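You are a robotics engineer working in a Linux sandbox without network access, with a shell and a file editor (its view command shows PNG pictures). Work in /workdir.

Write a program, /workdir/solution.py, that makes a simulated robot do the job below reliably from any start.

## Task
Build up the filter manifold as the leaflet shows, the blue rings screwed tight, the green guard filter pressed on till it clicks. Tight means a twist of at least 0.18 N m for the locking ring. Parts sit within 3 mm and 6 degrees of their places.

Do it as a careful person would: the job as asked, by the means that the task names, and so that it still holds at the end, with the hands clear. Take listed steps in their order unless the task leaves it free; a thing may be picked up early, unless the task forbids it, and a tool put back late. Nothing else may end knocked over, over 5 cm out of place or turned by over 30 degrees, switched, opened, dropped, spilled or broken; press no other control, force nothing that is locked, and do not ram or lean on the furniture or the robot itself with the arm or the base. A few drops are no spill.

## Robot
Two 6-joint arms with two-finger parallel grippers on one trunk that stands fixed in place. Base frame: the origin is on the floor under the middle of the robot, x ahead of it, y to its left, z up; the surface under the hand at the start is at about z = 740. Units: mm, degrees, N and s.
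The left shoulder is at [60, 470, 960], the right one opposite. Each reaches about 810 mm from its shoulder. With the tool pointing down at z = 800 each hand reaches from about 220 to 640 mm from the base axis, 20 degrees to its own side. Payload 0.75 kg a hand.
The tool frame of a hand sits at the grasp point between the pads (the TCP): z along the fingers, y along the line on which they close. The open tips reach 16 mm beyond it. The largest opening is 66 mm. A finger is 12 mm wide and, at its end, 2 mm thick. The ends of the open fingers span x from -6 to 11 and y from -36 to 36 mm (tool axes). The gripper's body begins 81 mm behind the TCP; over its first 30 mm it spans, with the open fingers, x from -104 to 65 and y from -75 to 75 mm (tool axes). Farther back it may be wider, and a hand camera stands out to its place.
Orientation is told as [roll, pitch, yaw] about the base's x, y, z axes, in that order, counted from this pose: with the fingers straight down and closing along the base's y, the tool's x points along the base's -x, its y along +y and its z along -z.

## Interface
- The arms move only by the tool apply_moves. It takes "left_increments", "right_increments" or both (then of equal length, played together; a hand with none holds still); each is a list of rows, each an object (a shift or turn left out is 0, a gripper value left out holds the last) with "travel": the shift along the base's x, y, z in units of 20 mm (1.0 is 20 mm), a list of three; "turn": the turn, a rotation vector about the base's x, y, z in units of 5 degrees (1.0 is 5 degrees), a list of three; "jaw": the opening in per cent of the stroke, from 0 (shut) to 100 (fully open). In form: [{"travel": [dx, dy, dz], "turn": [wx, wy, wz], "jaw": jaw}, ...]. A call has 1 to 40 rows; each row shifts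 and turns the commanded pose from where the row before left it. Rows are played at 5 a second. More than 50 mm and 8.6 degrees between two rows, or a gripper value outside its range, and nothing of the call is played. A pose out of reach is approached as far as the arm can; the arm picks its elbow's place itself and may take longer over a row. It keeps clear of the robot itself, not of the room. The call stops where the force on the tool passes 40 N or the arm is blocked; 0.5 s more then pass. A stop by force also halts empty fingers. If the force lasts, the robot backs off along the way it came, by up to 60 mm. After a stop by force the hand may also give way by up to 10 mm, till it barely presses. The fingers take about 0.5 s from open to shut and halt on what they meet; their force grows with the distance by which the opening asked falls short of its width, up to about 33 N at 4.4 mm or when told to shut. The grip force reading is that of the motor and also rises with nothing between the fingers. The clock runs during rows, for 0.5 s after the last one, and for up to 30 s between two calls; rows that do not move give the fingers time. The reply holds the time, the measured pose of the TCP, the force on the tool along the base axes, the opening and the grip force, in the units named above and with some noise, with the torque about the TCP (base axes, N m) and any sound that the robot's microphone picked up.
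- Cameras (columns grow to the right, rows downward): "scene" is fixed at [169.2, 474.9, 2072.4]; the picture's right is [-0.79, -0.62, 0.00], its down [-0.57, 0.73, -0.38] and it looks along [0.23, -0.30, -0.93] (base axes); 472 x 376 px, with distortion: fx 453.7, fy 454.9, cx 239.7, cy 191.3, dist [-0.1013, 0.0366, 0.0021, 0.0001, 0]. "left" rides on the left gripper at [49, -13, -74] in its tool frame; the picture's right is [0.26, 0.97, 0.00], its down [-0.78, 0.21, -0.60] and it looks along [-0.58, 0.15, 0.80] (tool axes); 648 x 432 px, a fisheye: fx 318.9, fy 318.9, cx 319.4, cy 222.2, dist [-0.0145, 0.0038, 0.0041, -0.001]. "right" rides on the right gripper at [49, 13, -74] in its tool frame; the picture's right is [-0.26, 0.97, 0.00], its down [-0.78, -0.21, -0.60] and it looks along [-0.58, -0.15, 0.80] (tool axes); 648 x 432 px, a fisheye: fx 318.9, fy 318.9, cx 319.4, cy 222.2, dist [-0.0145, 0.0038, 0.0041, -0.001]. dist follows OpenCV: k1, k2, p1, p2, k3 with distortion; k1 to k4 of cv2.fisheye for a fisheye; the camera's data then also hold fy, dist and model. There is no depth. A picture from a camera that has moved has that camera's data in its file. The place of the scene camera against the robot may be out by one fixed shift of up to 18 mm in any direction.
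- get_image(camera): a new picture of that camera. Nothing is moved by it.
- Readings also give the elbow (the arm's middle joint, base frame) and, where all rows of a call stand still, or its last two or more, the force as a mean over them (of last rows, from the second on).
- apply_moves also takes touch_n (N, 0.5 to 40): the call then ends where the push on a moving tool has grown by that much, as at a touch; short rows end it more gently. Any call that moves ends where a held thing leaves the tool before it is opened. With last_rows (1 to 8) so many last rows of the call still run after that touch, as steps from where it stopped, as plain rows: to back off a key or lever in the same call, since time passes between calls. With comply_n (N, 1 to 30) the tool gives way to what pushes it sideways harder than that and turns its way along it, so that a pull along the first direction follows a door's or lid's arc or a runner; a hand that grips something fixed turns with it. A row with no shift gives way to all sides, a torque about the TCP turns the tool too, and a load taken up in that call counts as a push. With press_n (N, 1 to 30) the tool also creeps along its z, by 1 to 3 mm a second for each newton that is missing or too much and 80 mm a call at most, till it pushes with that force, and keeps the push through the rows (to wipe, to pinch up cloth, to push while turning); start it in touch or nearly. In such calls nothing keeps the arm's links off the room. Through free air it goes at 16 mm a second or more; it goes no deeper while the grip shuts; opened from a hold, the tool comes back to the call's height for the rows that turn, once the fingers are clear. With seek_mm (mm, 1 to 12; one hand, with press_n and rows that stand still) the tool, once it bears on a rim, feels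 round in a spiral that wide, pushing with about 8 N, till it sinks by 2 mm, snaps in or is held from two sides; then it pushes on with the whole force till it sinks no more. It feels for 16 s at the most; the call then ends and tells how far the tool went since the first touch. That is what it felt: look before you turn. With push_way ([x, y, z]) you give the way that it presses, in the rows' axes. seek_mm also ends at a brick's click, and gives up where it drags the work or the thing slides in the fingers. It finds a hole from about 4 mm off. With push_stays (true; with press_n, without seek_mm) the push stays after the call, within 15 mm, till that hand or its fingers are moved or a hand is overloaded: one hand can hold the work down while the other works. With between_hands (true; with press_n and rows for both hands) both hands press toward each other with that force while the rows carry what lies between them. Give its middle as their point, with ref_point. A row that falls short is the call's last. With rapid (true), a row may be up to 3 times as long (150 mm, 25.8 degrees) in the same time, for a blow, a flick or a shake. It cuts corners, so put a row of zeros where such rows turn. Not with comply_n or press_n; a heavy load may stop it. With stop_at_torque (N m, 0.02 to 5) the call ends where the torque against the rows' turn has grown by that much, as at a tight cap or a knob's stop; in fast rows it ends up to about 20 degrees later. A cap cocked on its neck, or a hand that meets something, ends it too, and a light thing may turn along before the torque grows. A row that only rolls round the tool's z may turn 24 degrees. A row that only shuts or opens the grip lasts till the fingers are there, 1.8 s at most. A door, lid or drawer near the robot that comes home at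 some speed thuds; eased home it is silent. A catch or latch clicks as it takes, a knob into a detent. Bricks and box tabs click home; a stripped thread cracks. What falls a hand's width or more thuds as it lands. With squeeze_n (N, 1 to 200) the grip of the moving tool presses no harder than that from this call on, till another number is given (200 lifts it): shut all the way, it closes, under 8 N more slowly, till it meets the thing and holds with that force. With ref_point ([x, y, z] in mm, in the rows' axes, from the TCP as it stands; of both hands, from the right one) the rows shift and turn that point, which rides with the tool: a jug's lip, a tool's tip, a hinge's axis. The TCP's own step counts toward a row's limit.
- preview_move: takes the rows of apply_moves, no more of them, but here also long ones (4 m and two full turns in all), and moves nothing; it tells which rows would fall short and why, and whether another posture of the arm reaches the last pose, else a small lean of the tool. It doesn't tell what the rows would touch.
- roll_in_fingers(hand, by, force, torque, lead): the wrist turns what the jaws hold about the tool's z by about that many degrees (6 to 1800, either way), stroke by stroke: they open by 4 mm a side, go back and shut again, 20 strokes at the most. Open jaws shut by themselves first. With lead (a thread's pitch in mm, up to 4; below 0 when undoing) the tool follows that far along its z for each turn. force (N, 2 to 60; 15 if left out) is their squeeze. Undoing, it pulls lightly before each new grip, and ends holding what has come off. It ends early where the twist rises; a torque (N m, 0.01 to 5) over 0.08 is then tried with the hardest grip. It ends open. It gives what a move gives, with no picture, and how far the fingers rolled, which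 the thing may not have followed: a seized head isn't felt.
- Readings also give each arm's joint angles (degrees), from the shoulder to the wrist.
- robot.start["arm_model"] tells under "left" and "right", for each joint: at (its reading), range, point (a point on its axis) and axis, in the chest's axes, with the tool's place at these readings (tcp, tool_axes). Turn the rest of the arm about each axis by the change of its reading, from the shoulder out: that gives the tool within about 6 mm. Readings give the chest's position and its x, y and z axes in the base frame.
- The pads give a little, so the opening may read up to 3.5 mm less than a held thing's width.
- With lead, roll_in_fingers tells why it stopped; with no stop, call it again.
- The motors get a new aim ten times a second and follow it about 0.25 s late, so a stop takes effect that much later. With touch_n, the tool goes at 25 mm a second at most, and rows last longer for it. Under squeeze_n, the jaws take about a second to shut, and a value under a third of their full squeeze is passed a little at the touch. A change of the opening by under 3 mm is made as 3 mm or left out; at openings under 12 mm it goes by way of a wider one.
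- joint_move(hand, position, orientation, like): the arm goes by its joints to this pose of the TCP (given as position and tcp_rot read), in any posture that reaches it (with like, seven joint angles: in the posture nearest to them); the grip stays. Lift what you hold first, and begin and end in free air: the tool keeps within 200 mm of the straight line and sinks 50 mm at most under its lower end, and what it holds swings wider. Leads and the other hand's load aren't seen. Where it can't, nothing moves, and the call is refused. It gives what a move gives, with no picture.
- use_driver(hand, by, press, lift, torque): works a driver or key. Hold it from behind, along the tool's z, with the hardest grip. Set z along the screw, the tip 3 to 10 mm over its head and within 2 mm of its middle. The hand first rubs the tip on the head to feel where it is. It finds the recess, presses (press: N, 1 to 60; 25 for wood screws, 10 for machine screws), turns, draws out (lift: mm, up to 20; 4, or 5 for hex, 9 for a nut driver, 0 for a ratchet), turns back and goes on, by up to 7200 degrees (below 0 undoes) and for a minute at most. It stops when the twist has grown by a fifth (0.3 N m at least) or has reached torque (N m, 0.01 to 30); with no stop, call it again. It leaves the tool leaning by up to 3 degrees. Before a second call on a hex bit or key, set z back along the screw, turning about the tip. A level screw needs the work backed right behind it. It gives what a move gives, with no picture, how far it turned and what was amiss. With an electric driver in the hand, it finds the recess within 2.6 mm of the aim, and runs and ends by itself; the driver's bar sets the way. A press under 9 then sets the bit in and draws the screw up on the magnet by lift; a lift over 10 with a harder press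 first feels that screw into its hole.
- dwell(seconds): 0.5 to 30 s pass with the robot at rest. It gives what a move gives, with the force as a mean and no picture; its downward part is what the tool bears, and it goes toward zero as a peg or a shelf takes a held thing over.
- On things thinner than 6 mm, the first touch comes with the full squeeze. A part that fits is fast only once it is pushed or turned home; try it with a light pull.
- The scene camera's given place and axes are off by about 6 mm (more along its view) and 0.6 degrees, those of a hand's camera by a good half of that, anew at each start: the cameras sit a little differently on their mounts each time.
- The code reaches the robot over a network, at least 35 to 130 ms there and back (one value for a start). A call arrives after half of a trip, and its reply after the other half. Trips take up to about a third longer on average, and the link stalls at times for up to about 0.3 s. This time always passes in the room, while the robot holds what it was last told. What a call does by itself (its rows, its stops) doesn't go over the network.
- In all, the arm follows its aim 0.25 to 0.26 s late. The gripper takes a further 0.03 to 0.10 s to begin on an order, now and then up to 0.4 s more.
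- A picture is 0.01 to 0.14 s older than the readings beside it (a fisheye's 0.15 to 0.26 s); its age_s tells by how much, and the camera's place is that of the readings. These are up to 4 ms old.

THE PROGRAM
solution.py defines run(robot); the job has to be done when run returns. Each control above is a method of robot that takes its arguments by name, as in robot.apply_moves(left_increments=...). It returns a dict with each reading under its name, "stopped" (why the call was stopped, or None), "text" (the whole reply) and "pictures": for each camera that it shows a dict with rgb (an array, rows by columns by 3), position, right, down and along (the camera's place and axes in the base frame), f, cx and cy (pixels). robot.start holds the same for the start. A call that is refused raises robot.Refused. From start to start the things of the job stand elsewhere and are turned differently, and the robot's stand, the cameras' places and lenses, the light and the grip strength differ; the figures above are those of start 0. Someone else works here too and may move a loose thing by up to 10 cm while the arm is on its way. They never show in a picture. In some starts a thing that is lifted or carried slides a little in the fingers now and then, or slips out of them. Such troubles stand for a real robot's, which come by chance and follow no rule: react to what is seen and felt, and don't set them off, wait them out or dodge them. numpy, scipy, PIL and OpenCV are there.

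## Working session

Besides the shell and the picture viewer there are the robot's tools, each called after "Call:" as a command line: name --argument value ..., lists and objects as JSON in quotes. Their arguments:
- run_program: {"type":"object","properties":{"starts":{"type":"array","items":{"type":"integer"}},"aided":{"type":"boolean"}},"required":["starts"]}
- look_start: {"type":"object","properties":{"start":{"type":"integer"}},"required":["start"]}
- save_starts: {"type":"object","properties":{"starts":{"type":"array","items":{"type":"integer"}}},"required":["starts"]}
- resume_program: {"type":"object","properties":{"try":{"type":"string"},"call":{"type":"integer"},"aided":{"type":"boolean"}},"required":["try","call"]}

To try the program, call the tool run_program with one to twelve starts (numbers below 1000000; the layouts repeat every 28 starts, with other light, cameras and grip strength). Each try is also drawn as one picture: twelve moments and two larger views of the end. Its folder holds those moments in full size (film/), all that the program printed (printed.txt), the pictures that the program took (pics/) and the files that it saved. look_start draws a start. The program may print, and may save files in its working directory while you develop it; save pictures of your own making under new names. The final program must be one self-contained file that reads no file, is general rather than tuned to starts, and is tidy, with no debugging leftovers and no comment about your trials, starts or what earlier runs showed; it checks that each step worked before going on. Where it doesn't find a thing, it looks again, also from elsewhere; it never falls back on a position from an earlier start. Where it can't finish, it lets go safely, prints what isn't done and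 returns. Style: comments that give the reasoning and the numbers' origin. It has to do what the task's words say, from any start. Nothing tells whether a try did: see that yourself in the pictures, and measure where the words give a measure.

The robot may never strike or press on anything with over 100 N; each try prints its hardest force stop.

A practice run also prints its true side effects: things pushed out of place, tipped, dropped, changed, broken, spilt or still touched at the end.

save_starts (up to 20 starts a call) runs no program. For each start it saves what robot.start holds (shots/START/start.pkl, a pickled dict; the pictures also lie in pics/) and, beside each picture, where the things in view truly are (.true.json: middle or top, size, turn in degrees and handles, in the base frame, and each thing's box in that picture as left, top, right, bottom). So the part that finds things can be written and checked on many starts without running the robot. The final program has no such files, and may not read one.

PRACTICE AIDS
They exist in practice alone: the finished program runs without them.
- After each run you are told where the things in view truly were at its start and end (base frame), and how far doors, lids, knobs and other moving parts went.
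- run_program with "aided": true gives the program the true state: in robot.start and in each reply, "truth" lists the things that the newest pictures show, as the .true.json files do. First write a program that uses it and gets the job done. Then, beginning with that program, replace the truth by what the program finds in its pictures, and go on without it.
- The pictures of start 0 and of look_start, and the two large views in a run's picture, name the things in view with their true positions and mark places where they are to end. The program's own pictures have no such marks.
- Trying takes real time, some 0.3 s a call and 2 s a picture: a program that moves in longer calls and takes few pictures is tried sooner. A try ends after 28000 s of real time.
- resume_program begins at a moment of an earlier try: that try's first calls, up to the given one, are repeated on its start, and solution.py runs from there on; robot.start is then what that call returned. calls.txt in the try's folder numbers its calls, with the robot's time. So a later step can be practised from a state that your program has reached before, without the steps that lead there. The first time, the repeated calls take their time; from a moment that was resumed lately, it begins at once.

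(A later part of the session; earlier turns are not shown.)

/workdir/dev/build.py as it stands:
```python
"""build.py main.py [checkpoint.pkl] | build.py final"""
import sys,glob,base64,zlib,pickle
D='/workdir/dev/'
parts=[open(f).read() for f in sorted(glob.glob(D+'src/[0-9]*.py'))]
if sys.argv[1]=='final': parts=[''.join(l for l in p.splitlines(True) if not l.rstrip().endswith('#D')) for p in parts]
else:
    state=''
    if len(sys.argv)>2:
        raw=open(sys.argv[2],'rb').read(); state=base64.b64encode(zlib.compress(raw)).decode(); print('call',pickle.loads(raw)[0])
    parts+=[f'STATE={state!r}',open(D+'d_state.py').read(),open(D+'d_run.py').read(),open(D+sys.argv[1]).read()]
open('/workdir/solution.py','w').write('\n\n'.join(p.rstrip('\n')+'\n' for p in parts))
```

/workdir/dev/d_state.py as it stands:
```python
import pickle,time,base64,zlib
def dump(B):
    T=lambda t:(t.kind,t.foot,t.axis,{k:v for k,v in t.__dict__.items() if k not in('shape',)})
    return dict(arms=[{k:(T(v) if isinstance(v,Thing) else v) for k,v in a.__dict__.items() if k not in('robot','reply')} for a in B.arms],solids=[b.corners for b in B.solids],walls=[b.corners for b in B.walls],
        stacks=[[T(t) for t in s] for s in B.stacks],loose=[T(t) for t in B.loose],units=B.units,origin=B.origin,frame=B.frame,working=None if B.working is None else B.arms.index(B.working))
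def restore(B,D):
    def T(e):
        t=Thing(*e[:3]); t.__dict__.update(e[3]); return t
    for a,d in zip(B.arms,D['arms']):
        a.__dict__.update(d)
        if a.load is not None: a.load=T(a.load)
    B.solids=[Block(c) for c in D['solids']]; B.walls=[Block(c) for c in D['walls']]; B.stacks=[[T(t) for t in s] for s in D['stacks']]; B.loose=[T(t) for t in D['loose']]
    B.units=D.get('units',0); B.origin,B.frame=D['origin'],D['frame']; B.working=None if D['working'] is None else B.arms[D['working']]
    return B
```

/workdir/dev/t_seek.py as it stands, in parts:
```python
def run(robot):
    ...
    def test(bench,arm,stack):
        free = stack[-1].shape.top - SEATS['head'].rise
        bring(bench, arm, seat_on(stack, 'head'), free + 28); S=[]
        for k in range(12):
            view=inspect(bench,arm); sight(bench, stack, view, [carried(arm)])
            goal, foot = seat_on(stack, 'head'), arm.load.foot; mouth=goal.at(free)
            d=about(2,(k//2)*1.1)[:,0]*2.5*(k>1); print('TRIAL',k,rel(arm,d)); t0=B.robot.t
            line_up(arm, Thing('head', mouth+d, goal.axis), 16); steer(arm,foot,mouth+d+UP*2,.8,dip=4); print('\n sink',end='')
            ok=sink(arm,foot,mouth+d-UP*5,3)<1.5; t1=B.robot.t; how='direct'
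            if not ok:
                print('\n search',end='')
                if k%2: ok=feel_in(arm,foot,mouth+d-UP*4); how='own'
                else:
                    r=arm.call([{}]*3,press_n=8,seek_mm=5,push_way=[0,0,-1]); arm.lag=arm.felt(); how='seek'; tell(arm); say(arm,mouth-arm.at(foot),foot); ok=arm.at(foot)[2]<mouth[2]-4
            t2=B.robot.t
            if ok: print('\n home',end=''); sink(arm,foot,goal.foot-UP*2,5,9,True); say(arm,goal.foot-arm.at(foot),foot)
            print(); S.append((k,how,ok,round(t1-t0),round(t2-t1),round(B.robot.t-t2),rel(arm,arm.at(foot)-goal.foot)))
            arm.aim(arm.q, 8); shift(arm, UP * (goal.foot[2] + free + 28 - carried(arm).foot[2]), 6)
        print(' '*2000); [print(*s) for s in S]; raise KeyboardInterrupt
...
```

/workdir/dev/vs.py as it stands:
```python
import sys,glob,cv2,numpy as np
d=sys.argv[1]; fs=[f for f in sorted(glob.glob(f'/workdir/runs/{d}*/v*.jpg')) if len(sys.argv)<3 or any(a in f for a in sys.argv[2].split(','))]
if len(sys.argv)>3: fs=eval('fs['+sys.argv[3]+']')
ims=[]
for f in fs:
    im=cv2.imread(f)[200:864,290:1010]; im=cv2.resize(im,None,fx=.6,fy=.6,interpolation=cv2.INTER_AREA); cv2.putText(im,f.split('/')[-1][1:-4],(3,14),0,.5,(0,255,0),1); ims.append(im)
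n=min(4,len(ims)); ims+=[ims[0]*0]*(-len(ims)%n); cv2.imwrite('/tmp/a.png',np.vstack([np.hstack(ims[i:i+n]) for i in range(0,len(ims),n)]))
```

```bash
cd /workdir; cut -c1-330 runs/040_start33/printed.txt | grep -v "^ *$" | head -64
```

```text
PLAN head left [346.5 252.9 773.3] slant 0 cost 0.6 [392.1 195.  740.3]
hover [ 0.7 -0.1 -1.2] deg 1.0 0.65
(-0.9 1.1 12.7|-1)(0.0 0.3 3.2|-1)(-1.5 0.5 -0.1|-2)(-0.2 0.1 -0.3|-0)shut [-0.1  0.4 -0.1] 49.00
inspect [ 2.8 -0.  -0.9] deg 1.9 [0.60 0.62] w 49.00
inspect [ 0.3 -0.2 -0.1] deg 0.2 [0.63 0.63] w 49.00
 sight bung [ 0.7 -0.2 -0.2] deg 0.0 0.64 59
TRIAL 0 [0. 0. 0.]
(2.4 -0.1 15.0|-2)(-2.6 0.0 4.4|-2)(-2.6 -0.2 0.5|-1)(-1.5 -0.0 0.4|-2)(-0.1 -0.0 0.4|-3)
 sink(-0.1 -0.0 7.4|-3)(-0.1 -0.1 2.2|-1)(0.2 -0.0 1.7|3)(-1.3 0.0 -1.0|-3)
 home(-1.3 0.0 26.0|-3)(-1.1 -0.1 17.0|-2)(-1.4 -0.8 8.3|-1)(-1.4 -0.7 2.4|6)(-1.2 -0.8 2.4|5)(-1.0 -0.8 2.4|7)(-0.5 -0.9 0.3|9)
inspect [ 1.1 -0.4  0.1] deg 1.1 [0.65 0.65] w 49.00
 sight bung [-0.4 -0.7 -0.4] deg 0.0 0.71 65
TRIAL 1 [0. 0. 0.]
(-0.2 -1.2 14.9|-1)(-0.4 -0.4 4.8|-2)(-1.0 0.4 0.3|-3)(-0.2 0.4 -0.3|-1)
 sink(-0.2 0.4 6.7|-1)(-0.6 -0.1 0.5|-1)
 home(-0.6 -0.1 27.5|-1)(-0.9 -0.1 19.2|-1)(-1.0 -0.2 9.9|-2)(-0.7 -0.2 2.6|3)(-0.5 -0.2 2.6|4)(0.0 -0.1 2.6|3)(0.6 -0.1 0.5|6)
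inspect [ 0.2  0.4 -0.3] deg 0.4 [0.63 0.53] w 49.00
 sight bung [ 0.7  0.3 -0.3] deg 0.0 0.70 67
TRIAL 2 [-0.5  2.5  0. ]
(0.3 -0.0 16.9|-2)(-1.2 -0.1 3.2|-1)(-0.9 0.0 0.2|-1)(0.1 -0.1 0.3|-2)
 sink(0.1 -0.1 7.3|-2)(-0.1 -1.5 2.8|0)(-1.2 -0.9 0.1|-1)
 home(-1.7 1.6 27.1|-1)(-2.2 1.4 17.4|-2)(-1.2 1.2 8.4|-2)(0.4 0.5 3.0|7)(-0.2 0.2 3.1|4)(0.3 0.4 2.9|6)(0.5 0.3 1.0|9)
inspect [-0.3 -0.1 -0. ] deg 0.2 [0.64 0.64] w 49.00
 sight bung [ 0.6 -0.2 -0.1] deg 0.0 0.71 73
TRIAL 3 [-0.5  2.5  0. ]
(-1.2 0.2 15.1|-4)(-0.7 0.2 6.2|-1)(-0.8 0.2 1.5|-4)(-0.8 0.2 1.3|-3)(-0.1 0.2 1.2|-2)
 sink(-0.1 0.2 8.2|-2)(0.3 -1.0 3.9|0)(0.6 -1.6 -0.4|-1)
 home(0.2 0.8 26.6|-1)(-1.1 0.7 15.9|-1)(-1.1 0.5 6.7|-1)(-0.3 0.8 3.0|4)(0.0 0.8 2.9|7)(0.4 0.9 2.9|9)(0.6 0.9 0.9|11)
inspect [0.5 0.3 0.1] deg 0.6 [0.61 0.61] w 49.00
 sight bung [ 0.2  0.3 -0. ] deg 0.0 0.76 71
TRIAL 4 [-2.4  0.7  0. ]
(0.8 0.1 14.6|-3)(-1.1 0.0 4.8|-1)(-1.1 0.1 2.3|-2)(-2.0 -0.1 0.4|-2)(0.2 -0.1 -0.1|-2)
 sink(0.2 -0.1 6.9|-2)(0.5 -0.1 1.4|-2)(-0.2 -0.1 -1.0|-1)
 home(-2.6 0.6 26.0|-1)(-3.1 0.6 17.3|-3)(-3.3 0.3 7.6|-1)(-2.6 0.3 3.0|5)(-2.2 0.2 2.9|9)(-2.1 0.3 2.9|12)(-1.6 0.3 0.9|12)
inspect [ 0.9 -0.3 -0. ] deg 0.7 [0.62 0.62] w 49.00
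 sight bung [-0.5  0.4 -0.2] deg 0.0 0.72 75
TRIAL 5 [-2.4  0.7  0. ]
(-0.3 1.0 15.9|-3)(-0.9 0.1 4.2|-2)(-0.7 -0.1 2.1|-2)(-0.4 0.1 0.2|-1)
 sink(-0.4 0.1 7.2|-1)(1.0 -0.6 3.6|1)(1.7 -0.6 2.8|2)(-0.3 -0.3 -2.3|-4)
 home(-2.7 0.4 24.7|-4)(-2.0 -0.2 18.1|-1)(-1.7 0.2 8.4|-0)(-1.4 -0.3 3.1|9)(-1.2 -0.3 3.1|5)(-1.0 -0.2 3.0|9)(-0.4 -0.2 0.9|9)
inspect [-0.3  0.3 -0.3] deg 0.1 [0.64 0.64] w 49.00
 sight bung [ 0.5 -0.4  0. ] deg 0.0 0.73 71
TRIAL 6 [-1.7 -1.8  0. ]
(0.7 -0.0 17.7|-2)(-1.9 0.2 2.5|-2)(-0.8 -0.1 0.2|-1)
 sink(-0.8 -0.1 7.2|-1)(0.8 1.0 3.6|0)(-0.3 0.5 -0.7|-4)
 home(-2.0 -1.4 26.3|-4)(-2.2 -1.7 15.7|-1)(-2.5 -1.3 7.1|-1)(-2.3 -1.0 3.3|7)(-2.4 -1.1 3.4|9)(-1.8 -1.1 3.2|12)(-1.5 -1.1 1.2|12)
inspect [ 1.2 -0.2  0.1] deg 1.0 [0.64 0.65] w 49.00
 sight bung [-1.5 -0.4 -0.2] deg 0.0 0.76 77
TRIAL 7 [-1.7 -1.8  0. ]
(0.5 0.2 14.9|-6)(-0.0 0.1 3.8|-1)(-0.5 -0.0 -0.1|-1)
 sink(-0.5 -0.0 6.9|-1)(0.2 1.1 3.4|-0)(0.3 0.9 0.2|-1)
 home(-1.4 -1.0 27.2|-1)(-1.8 -0.6 16.6|-1)(-0.5 -0.6 8.7|-0)(-0.1 -0.5 3.2|7)(-0.4 -0.7 3.2|8)(-0.2 -0.8 3.3|8)(0.5 -0.6 1.3|11)
inspect [ 0.7 -0.1  0.1] deg 0.7 [0.64 0.64] w 49.00
 sight bung [-0.4  0.6 -0.1] deg 0.0 0.76 75
TRIAL 8 [ 0.9 -2.3  0. ]
(-0.3 -1.5 14.5|-1)(-1.4 -1.1 3.7|-2)(-0.4 -0.7 2.1|-4)(-0.5 -0.4 1.9|-2)(-0.6 0.1 -0.2|-2)
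 sink(-0.6 0.1 6.8|-2)(0.1 1.5 2.7|-2)(-0.7 1.2 -0.9|-1)
 home(0.1 -1.2 26.1|-1)(-0.0 -1.0 17.1|-2)(-0.3 -1.2 8.7|-1)(-0.3 -1.2 3.3|7)(-0.2 -1.2 3.3|5)(0.6 -1.1 3.1|6)(0.7 -1.1 1.1|11)
inspect [-0.4  0.  -0.2] deg 0.1 [0.62 0.62] w 49.00
 sight bung [ 0.7 -0.7 -0.2] deg 0.0 0.58 78
TRIAL 9 [ 0.9 -2.3  0. ]
(0.0 -1.3 15.6|-2)(-2.0 -1.5 2.7|-2)(-2.2 -0.9 0.5|-2)(-0.5 -0.9 0.7|-1)(-0.0 -0.9 0.6|-1)(-0.6 -0.9 0.3|-2)(-0.2 0.1 0.4|-2)
 sink(-0.2 0.1 7.4|-2)(-0.9 1.3 0.6|-2)
 home(-0.1 -1.1 27.6|-2)(-0.9 -0.6 18.7|-2)(-0.9 -0.8 9.7|-2)(-0.5 -1.0 3.5|7)(-0.3 -0.9 3.5|7)(0.2 -0.7 3.3|9)(0.3 -0.8 1.3|10)
```

```bash
cd /workdir/dev; sed -i 's/\*2.5\*(k>1)/*4.2/; s/range(12)/range(8)/' t_seek.py; python3 build.py t_seek.py ../runs/034_start33/ck_165.pkl
```

```text
call 165
```

Call:
resume_program --try "034_start33" --call 165

```text
start 33: the program ran to its end; ended at 487 s after 178 calls; force stops 0; side effects: mf head1 is still touched; picture: runs/041_start33/film.png
truly, at the start (base frame, mm): rubber bung middle [670.0, 346.0, 754.0], turned 16.0 degrees; filter head middle [454.0, 46.0, 773.0], turned -10.0 degrees; frit disc middle [264.0, 165.0, 757.0], turned -90.0 degrees; filter funnel middle [307.0, 79.0, 771.0], turned -46.0 degrees; funnel lid middle [275.0, -112.0, 752.0], turned 7.0 degrees; rubber bung middle [445.0, 140.0, 754.0], turned -158.0 degrees; filter head middle [343.0, 253.0, 773.0], turned 93.0 degrees; frit disc middle [263.0, 81.0, 755.0], turned -88.0 degrees; filter funnel middle [335.0, -192.0, 771.0], turned -109.0 degrees; funnel lid middle [328.0, -282.0, 752.0], turned 148.0 degrees; rubber bung middle [334.0, 547.0, 754.0], turned 177.0 degrees; filter head middle [565.0, 194.0, 773.0], turned 43.0 degrees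; frit disc middle [264.0, 25.0, 757.0], turned -90.0 degrees; filter funnel middle [513.0, -65.0, 771.0], turned 117.0 degrees; funnel lid middle [526.0, -177.0, 752.0], turned 100.0 degrees; locking ring middle [313.0, 405.0, 748.0], turned 46.0 degrees
truly, at the end (base frame, mm): rubber bung middle [670.0, 346.0, 754.0], turned 16.0 degrees; filter head middle [454.0, 46.0, 773.0], turned -10.0 degrees; frit disc middle [264.0, 165.0, 757.0], turned -90.0 degrees; filter funnel middle [307.0, 79.0, 771.0], turned -46.0 degrees; funnel lid middle [275.0, -112.0, 752.0], turned 7.0 degrees; rubber bung middle [445.0, 140.0, 754.0], turned -158.0 degrees; filter head middle [385.0, 194.0, 880.0], turned 62.0 degrees; frit disc middle [263.0, 81.0, 755.0], turned -88.0 degrees; filter funnel middle [335.0, -192.0, 771.0], turned -109.0 degrees; funnel lid middle [328.0, -282.0, 752.0], turned 148.0 degrees; rubber bung middle [390.0, 194.0, 800.0], turned 120.0 degrees; filter head middle [565.0, 194.0, 773.0], turned 43.0 degrees; frit disc middle [264.0, 25.0, 757.0], turned -90.0 degrees; locking ring middle [313.0, 405.0, 748.0], turned 46.0 degrees; locking ring middle [424.0, 336.0, 748.0], turned -138.0 degrees; locking ring middle [585.0, 505.0, 748.0], turned -60.0 degrees
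|-1)(-0.8 -0.2 0.7|-2)(-0.2 -0.3 0.9|-2)
 sink(-0.2 -0.3 7.9|-2)(0.1 -0.5 2.9|-2)(-0.9 0.5 -0.0|-2)
 home(-3.7 -2.6 27.0|-2)(-3.8 -2.8 15.8|-2)(-1.2 -2.8 10.3|8)(2.9 -3.0 10.4|13)(6.2 -2.9 10.5|15)(7.4 -2.9 8.4|17)
                                                                                                                                                                                                                                                                                                                                                                                                                                                                                                                                                                                                                                                                                                                                                                                                                                                                                                                                                                                                                                                                                                                                                                                                                                                                                                                                                                                                                                                                                                                                                                                                                                                                                                                                                                                                                                                                                                                                                                                                                                                                                
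0 seek False 7 17 0 [11.   3.6 28.7]
1 own True 7 19 4 [ 3.1 -0.2  1.2]
2 seek False 7 17 0 [-1.1  1.7 28.4]
3 own True 7 10 5 [2.5 0.6 1.1]
4 seek False 8 17 0 [-0.8  0.2 28.7]
5 own True 7 24 5 [4.4 2.6 7.5]
6 direct True 7 0 5 [ 5.5 -2.   7.4]
7 direct True 7 0 5 [ 7.4 -2.9  8.4]
```

```bash
cd /workdir; cut -c1-520 runs/041_start33/printed.txt | grep -v "^ *$" | sed -n 7,70p | grep -v "^(.*)$"
```

```text
TRIAL 0 [3.3 2.6 0. ]
 sink(0.5 0.2 7.0|-2)(1.1 0.5 5.1|7)(1.3 0.5 5.0|11)
 search    p [407.6 189.8 871.3] F [-5.5  0.1 10.9] T [0.04, 0.42, 0.01] w 49.0 32.0 None {'the left tool went since the first touch': [5.3, -2.5, -1.6]} 
inspect [ 6.3 -0.3 -2.7] deg 7.6 [0.39 0.67] w 49.00
 sight bung [ 0.3 -0.1 -0.5] deg 0.0 0.71 85
TRIAL 1 [3.4 2.5 0. ]
 sink(0.2 0.2 7.9|-2)(0.7 0.2 6.1|4)(3.3 0.5 6.2|9)
 search(1.8 0.2 5.2|-1)(1.2 0.2 5.1|4)(0.8 0.2 5.1|-2)(0.8 0.6 5.3|6)(0.6 -0.7 5.7|-1)(2.4 -0.8 4.8|4)(1.9 -0.8 4.9|-3)(1.6 -0.5 5.2|5)(0.5 -0.4 5.4|-3)(0.2 -0.4 5.1|7)(1.2 0.6 6.6|-2)(2.2 0.5 5.1|6)(0.7 0.5 5.1|-4)(0.4 0.6 5.0|3)(0.4 0.6 5.1|-0)(1.8 0.8 5.0|9)(2.8 2.0 5.6|-1)(3.5 2.7 5.1|1)(-1.8 1.0 5.2|-6)(-3.4 -2.3 0.8|-6)(-0.7 -1.9 -1.3|-0)(-0.3 -2.4 -5.6|3)
 home(3.0 0.2 22.4|3)(2.1 0.1 14.1|-2)(0.6 0.0 4.5|-1)(2.7 -0.1 3.3|6)(2.9 -0.2 3.3|8)(3.1 -0.2 1.2|12)
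inspect [1.  0.  0.3] deg 1.6 [0.56 0.59] w 49.00
 sight bung [ 0.6 -0.5 -0.2] deg 0.0 0.75 87
TRIAL 2 [-0.8  4.1  0. ]
 sink(-0.2 -0.5 8.0|-2)(-0.3 -0.3 5.8|7)(1.4 -0.2 5.6|9)
 search    p [394.1 197.3 869.3] F [-3.9 -2.8 10.9] T [-0.39, -0.32, -0.04] w 49.0 32.5 None {'the left tool went since the first touch': [-5.3, 1.7, -1.9]} 
inspect [ 3.1  0.  -2.2] deg 4.6 [0.44 0.59] w 49.00
 sight bung [-0.9  1.5 -0.1] deg 0.0 0.51 88
TRIAL 3 [-0.8  4.1  0. ]
 sink(0.3 0.1 8.3|-2)(1.0 -0.1 6.1|6)(1.1 -0.2 6.1|7)
 search(0.7 0.3 6.8|-3)(1.8 0.4 5.2|4)(1.3 0.3 5.3|-4)(0.8 0.5 5.1|2)(0.8 0.5 5.1|1)(0.9 0.4 5.1|7)(-0.4 2.7 6.4|-1)(1.5 2.7 5.2|7)(-0.0 -1.1 6.9|-2)(0.3 -1.6 4.3|-1)(0.9 -1.9 4.1|-0)(1.4 -2.9 -0.5|-1)
 home(0.6 1.2 27.5|-1)(0.3 0.4 18.3|-1)(-0.0 0.7 8.5|-1)(0.3 0.5 3.4|5)(1.0 0.6 3.3|5)(2.3 0.7 3.0|9)(2.5 0.6 1.1|10)
inspect [ 0.5  0.1 -0.2] deg 0.7 [0.62 0.62] w 49.00
 sight bung [ 1.2 -0.5  0.3] deg 0.0 0.64 102
TRIAL 4 [-4.   1.2  0. ]
 sink(0.1 -0.3 8.1|-5)(-0.1 -0.4 6.1|4)(1.3 -0.4 5.9|6)
 search    p [393.6 196.6 868.4] F [-10.1   1.8   9.9] T [-0.08, -0.01, -0.01] w 49.0 32.2 None {'the left tool went since the first touch': [-0.6, 0.3, -1.6]} 
inspect [ 5.5  0.1 -3.8] deg 8.4 [0.36 0.58] w 49.00
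 sight bung [-1.7  0.4 -0.1] deg 0.0 0.71 101
TRIAL 5 [-4.   1.2  0. ]
 sink(-0.6 -0.1 7.2|-2)(2.3 -0.2 6.1|5)
 search(3.4 0.3 5.2|-1)(3.3 0.2 5.2|3)(-2.3 0.2 5.3|-2)(1.3 0.0 4.9|6)(1.4 -0.3 4.9|-1)(3.6 -1.0 4.6|5)(0.2 0.2 4.9|-1)(2.8 1.1 4.9|5)(-1.4 -0.3 4.9|0)(1.4 -0.4 4.2|5)(1.0 -0.5 4.5|-1)(4.6 -0.2 4.1|6)(1.5 -0.0 4.2|-3)(1.6 -0.0 4.0|3)(-0.4 -0.2 4.1|-2)(3.2 -0.5 3.5|4)(2.0 -0.3 3.6|-1)(4.2 0.1 2.6|5)(-1.7 0.7 3.3|-4)(-1.4 -0.1 2.7|1)(0.4 -0.1 2.1|4)(4.6 -0.3 0.8|6)(-3.3 1.4 -0.2|-4)(-3.8 1.5 -7.7|-1)
 home(-7.9 2.7 20.3|-1)(-4.5 2.9 14.6|4)(-2.8 2.5 8.6|8)(0.2 2.8 8.8|16)(2.6 2.6 9.5|18)(4.4 2.6 7.5|19)
inspect [ 0.4  0.8 -0.3] deg 0.7 [0.30 0.31] w 49.00
 sight bung [ 1.5 -0.5  0.1] deg 0.0 0.28 117
TRIAL 6 [-2.9 -3.1  0. ]
 sink(-0.0 0.5 7.3|-1)(-1.2 0.4 1.3|-1)(0.0 0.1 -1.1|-1)
 home(-2.8 -2.9 25.9|-1)(-2.8 -2.4 16.5|-2)(-1.1 -1.8 9.7|2)(2.5 -2.0 9.7|17)(4.5 -1.8 10.0|16)(5.5 -2.0 7.4|18)
inspect [-0.1  0.1 -0.4] deg 0.3 [0.32 0.31] w 49.00
 sight bung [ 1.2 -0.8 -0. ] deg 0.0 0.28 122
TRIAL 7 [-2.9 -3.1  0. ]
 sink(-0.2 -0.3 7.9|-2)(0.1 -0.5 2.9|-2)(-0.9 0.5 -0.0|-2)
 home(-3.7 -2.6 27.0|-2)(-3.8 -2.8 15.8|-2)(-1.2 -2.8 10.3|8)(2.9 -3.0 10.4|13)(6.2 -2.9 10.5|15)(7.4 -2.9 8.4|17)
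0 seek False 7 17 0 [11.   3.6 28.7]
1 own True 7 19 4 [ 3.1 -0.2  1.2]
2 seek False 7 17 0 [-1.1  1.7 28.4]
3 own True 7 10 5 [2.5 0.6 1.1]
4 seek False 8 17 0 [-0.8  0.2 28.7]
5 own True 7 24 5 [4.4 2.6 7.5]
6 direct True 7 0 5 [ 5.5 -2.   7.4]
7 direct True 7 0 5 [ 7.4 -2.9  8.4]
```

View /workdir/runs/041_start33/film.png

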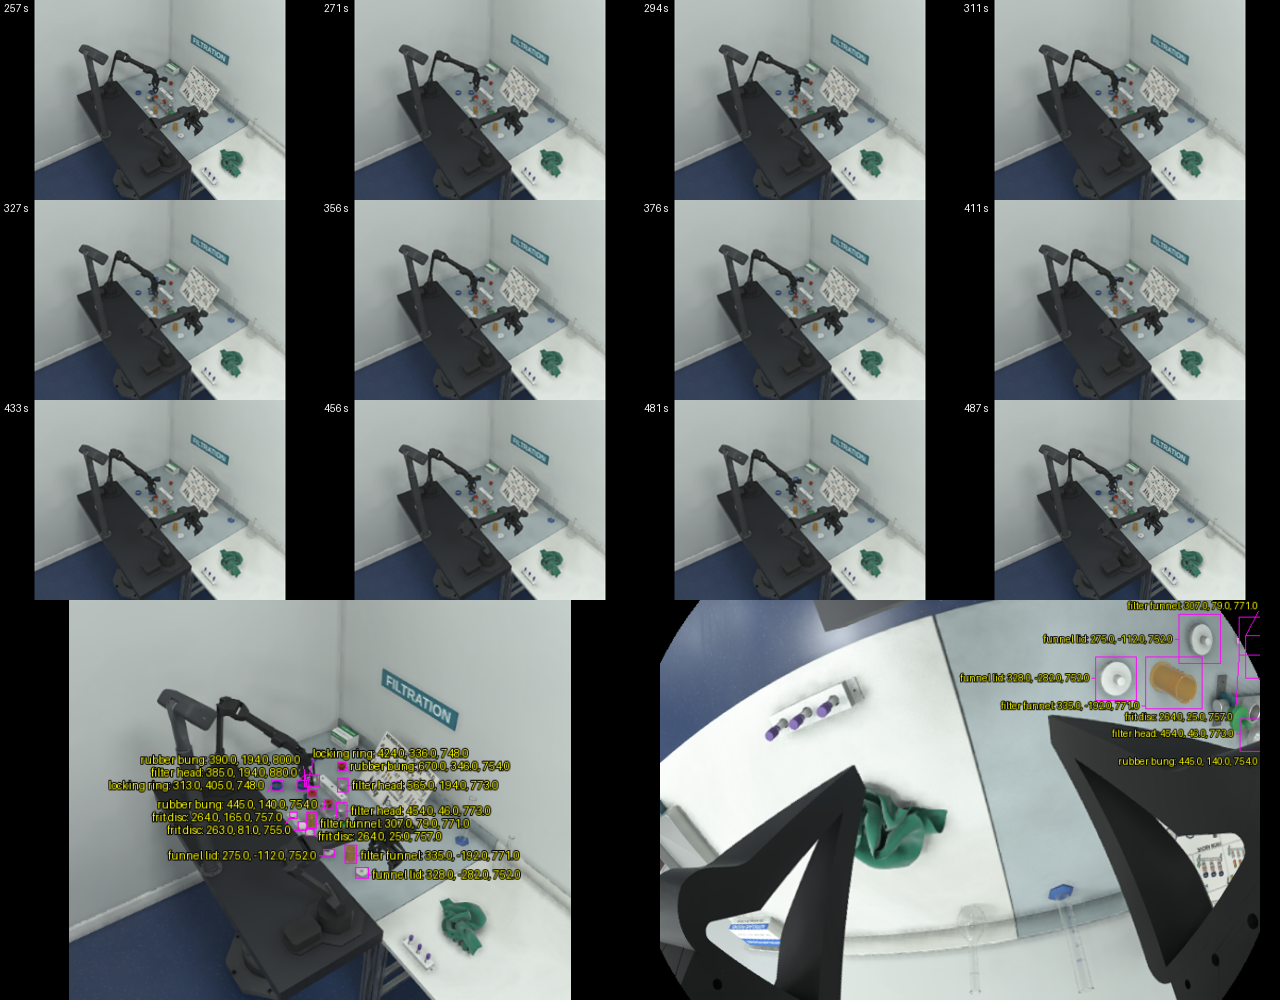

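```bash
cd /workdir; ls runs/041_start33/pics | tail -8; python3 -c "
import cv2,glob,numpy as np
fs=sorted(glob.glob('runs/041_start33/pics/*left*.png'))[-4:]
cv2.imwrite('/tmp/a.png',np.hstack([cv2.imread(f)[::-1,::-1][100:432,160:490] for f in fs]))"
```

```text
298_left.json
298_left.png
311_left.json
311_left.png
351_left.json
351_left.png
367_left.json
367_left.png
```

View /tmp/a.png

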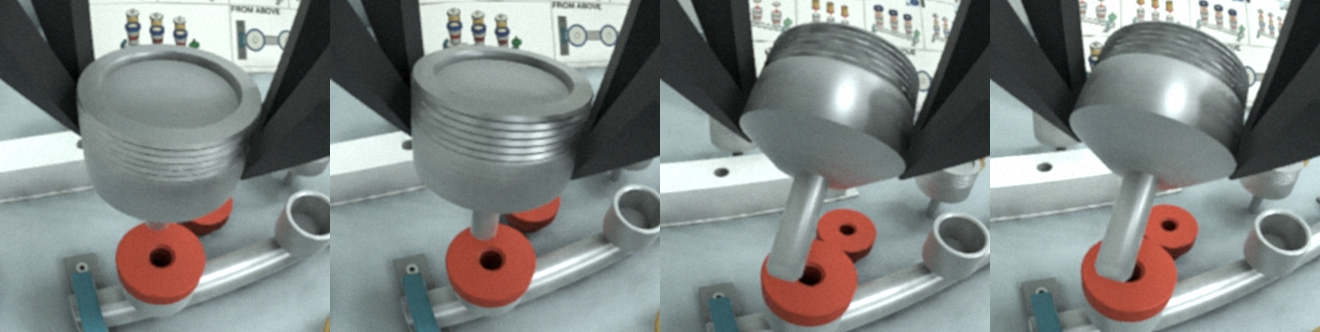

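```bash
cd /workdir; python3 dev/vs.py 034_start3[36] bung_held,bung_over,bung_placed 0:12; grep -h -A3 "PLAN bung" runs/034_start33/printed.txt runs/034_start36/printed.txt | cut -c1-60,200-700 | grep -v "^--" | head -24
```

```text
PLAN bung left [337.1 547.7 753.7] slant 0 cost 0.8 [392.5 1
hover [ 0.5  1.  -0.1] deg 1.2 0.82
(1.0 1.9 9.5|0)(0.1 1.4 5.6|0)(-0.7 0.3 1.0|0)shut [-1.3 -0.
trying again: the fingers did not get the bung right
PLAN bung left [337.4 547.3 755.1] slant 0 cost 0.8 [392.5 1
hover [-0.1  1.  -1. ] deg 1.3 0.79
(-0.9 0.2 8.9|0)(-0.9 0.1 4.5|0)(-1.3 -0.0 0.9|0)shut [-1. -
inspect [-4.  -0.2  2.9] deg 4.0 [0.37 0.44] w 36.70
PLAN bung left [396.1 193.8 802.1] slant 0 cost 1.4 [392.1 1
hover [-0.3  0.3  0. ] deg 1.4 0.50
(-2.2 0.9 9.8|0)(-3.1 0.7 3.8|0)(-3.6 0.8 0.1|0)(-0.6 0.7 -0
inspect [0.5 0.2 1.4] deg 2.4 [0.35 0.39] w 37.10
PLAN bung left [444.6 121.7 753.5] slant 7 cost 1.1 [391.3  
hover [ 0.7  0.3 -0.5] deg 0.4 0.80
(-3.5 -0.9 6.3|0)(-1.0 -0.2 3.0|0)(2.0 0.2 0.2|0)(2.3 0.7 -0
inspect [-1.2 -0.   1.5] deg 1.5 [0.45 0.44] w 37.10
```

View /tmp/a.png

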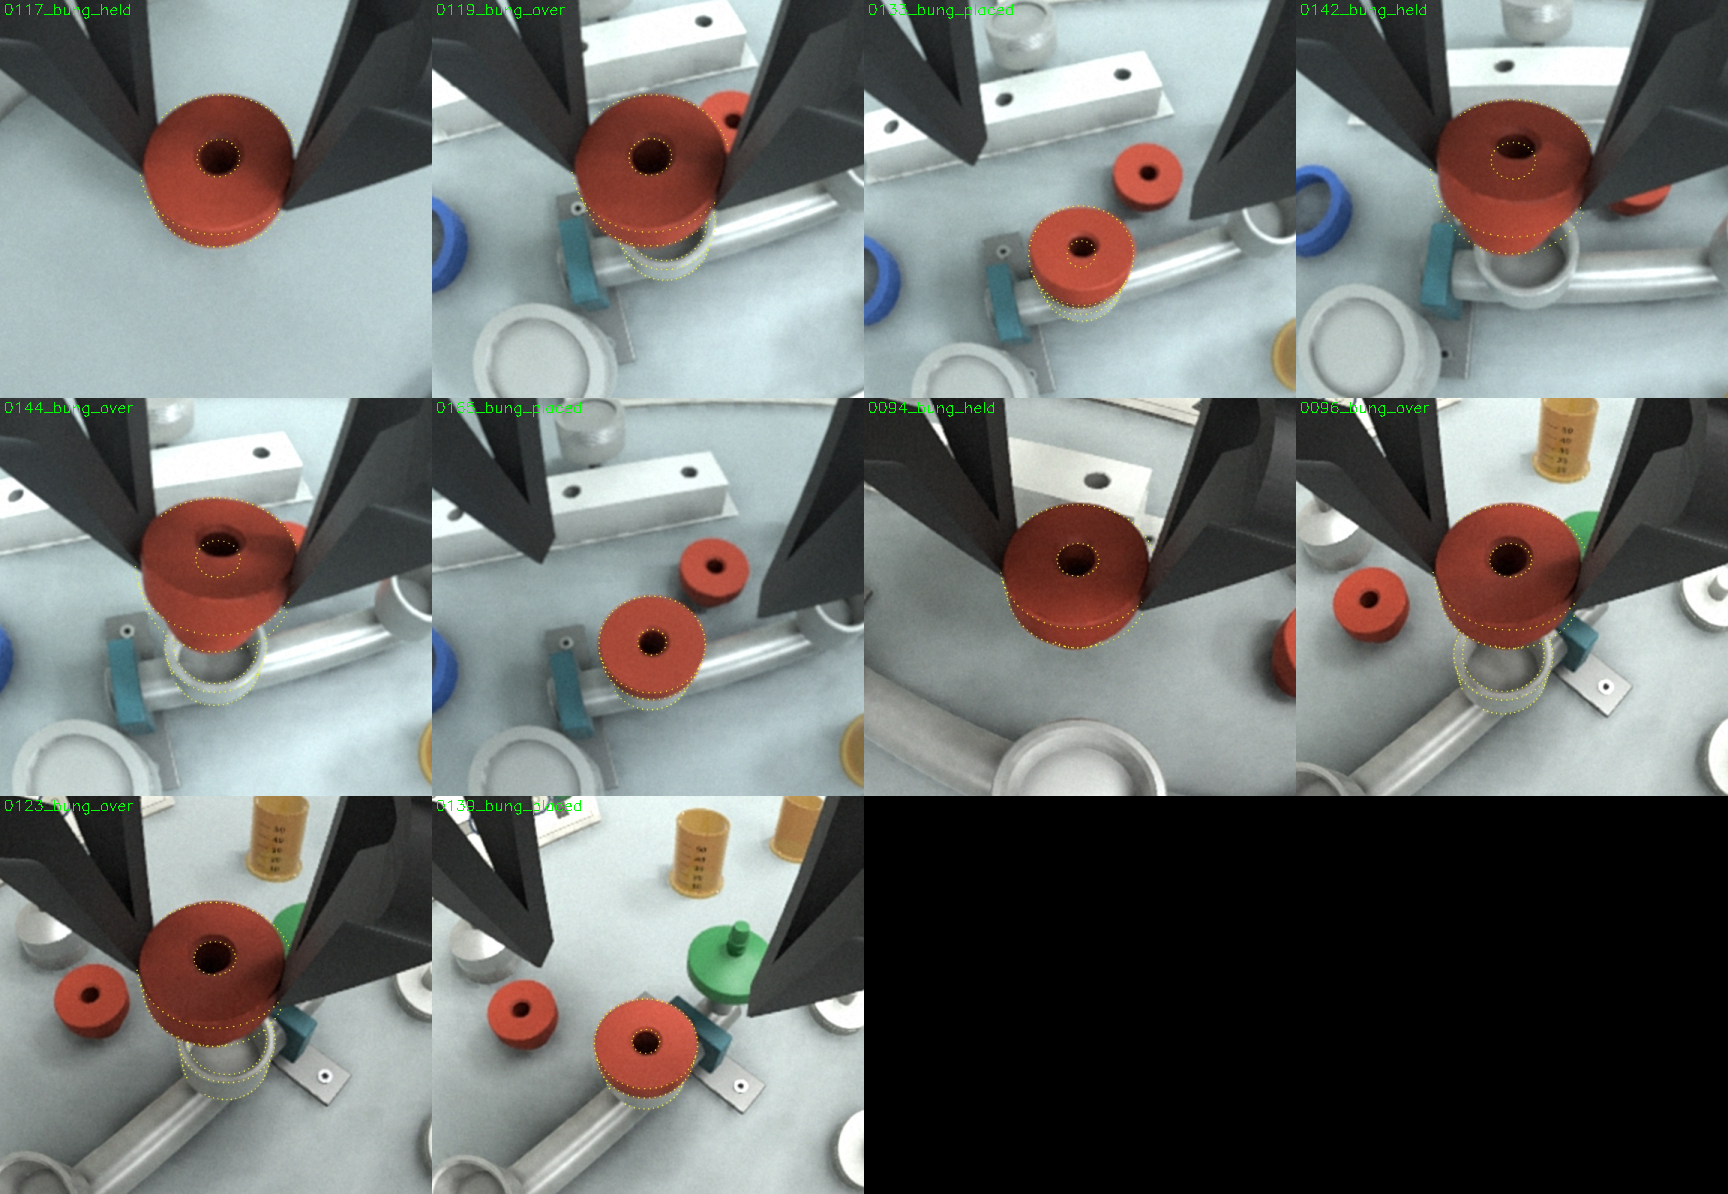

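```bash
cd /workdir/dev; cat lib.py | head -60; ls ../runs/034_start33/pics | sed -n 1,200p | grep png | tr '\n' ' '; cat ../runs/034_start33/pics/$(ls ../runs/034_start33/pics | grep json | tail -1)
```

```text
import glob,pickle,time,sys,json,os
sys.path.insert(0,'/workdir/dev')
for f in sorted(glob.glob('/workdir/dev/src/[0-9]*.py')): exec(compile(open(f).read(),f,'exec'))
np.set_printoptions(precision=2,suppress=True,linewidth=200)
class Rb: pass
def load(path):
    st,L=pickle.load(open(path,'rb')); rb=Rb(); rb.start=st; arms={s:Arm(rb,s) for s in ('left','right')}; views=[]
    for s,rep,p in L: arms[s].read(rep); views.append(View(arms[s],p))
    return list(arms.values()),views
def truth(k):
    T={}
    for f in glob.glob(f'/workdir/shots/{k%28}/pics/*.true.json'):
        for e in json.load(open(f))['things']: T[tuple(e['centre'])]=e
    return [(e['name'].split()[-1].replace('disc','frit'),np.array(e['centre']),e.get('tilt')) for e in T.values()]
def draw(v,things=(),s=1,blocks=(),flip=True):
    im=cv2.resize(v.rgb[...,::-1],None,fx=s,fy=s,interpolation=cv2.INTER_CUBIC)
    def dots(U,col):
        for u in U: cv2.circle(im,tuple(np.round(((u+.5)*s-.5)*16).astype(int)),10,col,-1,shift=4)
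    for t in things:
        m=v.match(t,list(things)+list(blocks),2)
        if m: dots(v.project(m[0]),(0,255,255) if t.kind not in('lid','frit','funnel') else (255,0,255))
    for b in blocks:
        c=b.corners; on=np.abs(c@b.planes[:,:3].T+b.planes[:,3])<.05
        for i in range(len(c)):
            for j in range(i):
                if (on[i]&on[j]).sum()>=2:
                    X=np.linspace(c[i],c[j],int(np.linalg.norm(c[i]-c[j])/3)+2); X=X[v.shows(X)]; dots(v.project(X),(0,255,0))
    return im[::-1,::-1].copy() if flip else im
def sheet(ims,n,path='/tmp/a.png'):
    ims=list(ims); ims+=[ims[0]*0]*(-len(ims)%n); cv2.imwrite(path,np.vstack([np.hstack(ims[i:i+n]) for i in range(0,len(ims),n)]))
def loadcal(k,name='cal'):
    arms,views=load(f'/workdir/runs/011_start{k}/log.pkl'); E,S=pickle.load(open(f'/tmp/{name}{k}.pkl','rb'))[:2]
    for a,(e,x) in zip(arms,E): a.error,a.expected=e,x
    for v,s in zip(views,S): v.slack=s; v.place()
    return arms,views
exec(open('/workdir/dev/d_state.py').read())
def bench(k,run='033'):
    d=f'/workdir/runs/{run}_start{k}/'; arms,views=load(d+'log.pkl'); E,S=pickle.load(open(d+'cal.pkl','rb'))
    B=restore(Bench(arms[0].robot),pickle.load(open(d+'ck_survey.pkl','rb'))[1]); m=dict(zip(arms,B.arms))
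    for v,s in zip(views,S): v.arm=m[v.arm]; v.slack=s; v.place()
    return B,views
LOGS=[32,33,36,37,39,40,43,44,46,47,49,50]
000_left.png 000_right.png 000_scene.png 004_left.png 006_left.png 008_left.png 011_left.png 013_left.png 015_left.png 018_left.png 020_left.png 023_left.png 025_left.png 029_right.png 031_right.png 034_right.png 036_right.png 038_right.png 041_right.png 043_right.png 046_right.png 048_right.png 051_right.png 054_right.png 056_right.png 060_left.png 063_left.png 067_right.png 074_right.png 077_right.png 112_right.png 116_left.png 126_left.png 128_left.png 131_left.png 133_left.png 140_left.png 142_left.png 157_left.png 160_left.png 167_left.png 169_left.png 192_left.png 194_left.png 202_left.png 204_left.png 230_left.png 232_left.png 239_left.png 242_left.png 256_left.png 259_left.png 268_left.png 270_left.png 284_left.png 286_left.png 294_left.png 296_left.png 326_left.png 328_left.png 372_left.png 374_left.png 382_left.png 385_left.png 387_right.png 389_right.png 405_left.png 407_left.png 437_left.png 439_left.png 445_left.png 447_left.png 463_left.png {"position": [308.0, 231.6, 1056.2], "right": [0.3027, 0.9488, -0.0896], "down": [0.6186, -0.1241, 0.7759], "along": [0.725, -0.2903, -0.6246], "f": 318.9, "cx": 319.4, "cy": 222.2, "fy": 318.9, "dist": [-0.0145, 0.0038, 0.0041, -0.001], "model": "fisheye", "age_s": 0.152}
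```

```bash
cd /workdir/dev; cat /tmp/p.py; df -h /workdir | tail -1; du -sh ../runs
```

```text
exec(open('/workdir/dev/lib.py').read())
np.set_printoptions(precision=1)
def note(*a,end='\n'): 
    if a[0] in('PLAN','STROKES','MEET'): LOG.append(a)
def move(B,start,s,end):
    arm,t,c=start; kind=t.kind; B.loose.remove(t); a=LOG[-1]
    line.append('%s%s%s/%.0f%s'%(kind[:2],arm.side[0].upper(),a[4][6:],float(a[5][5:]),'*%.0f'%(np.arccos(end.axis[2])/DEG) if isinstance(end,Thing) else ''))
    if isinstance(end,Thing): B.loose.append(end); end.weighed=True
    else: end.append(seat_on(end,kind))
def plan_all(B):
    global LOG,line,inspect
    t0=time.process_time(); line=[]
    try:
      while (st:=next_step(B)) and len(line)<45:
        LOG=[]
        if st[0] in(fetch,make_way): st[0](B,*st[1:])
        else:
            s=st[1]; arm,R,sw=plan_strokes(B,s[-1],np.flatnonzero(np.abs(SLANTS)<GRIPS['ring'].slant)); u=Thing('unit',s[2].foot); s[2:]=[u]; u.tight=True; B.units+=1
            arm,R,_=plan_strokes(B,u,np.flatnonzero(np.abs(SLANTS)<GRIPS['ring'].slant))
            p=grasp_place(u,R); arm.load=Thing('unit',(u.foot-p)@R,UP@R); B.travel=lambda *a:0; inspect=lambda *a:0; present(B,arm); arm.load=None; m=LOG[-1]
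            line.append('<%s%s %.0f m%d>'%(LOG[0][1][0],LOG[0][2][6:],sw/DEG,m[2]))
    except Trouble as e: line.append('TROUBLE '+str(e))
    print(*[x for x in line if '*' in x or 'TR' in x or '<' in x or float(x.split('/')[1])>9],'%.0f s'%(time.process_time()-t0),flush=True)
if __name__=='__main__':
  for k in eval(sys.argv[1]):
    B,views=bench(k); B.loose=[]; B.search(views,B.cells()); print('==',k,B.origin[:2],B.missing(),end=' '); plan_all(B)
/dev/vda        252G  2.7G   79G   4% /
1.2G	../runs
```

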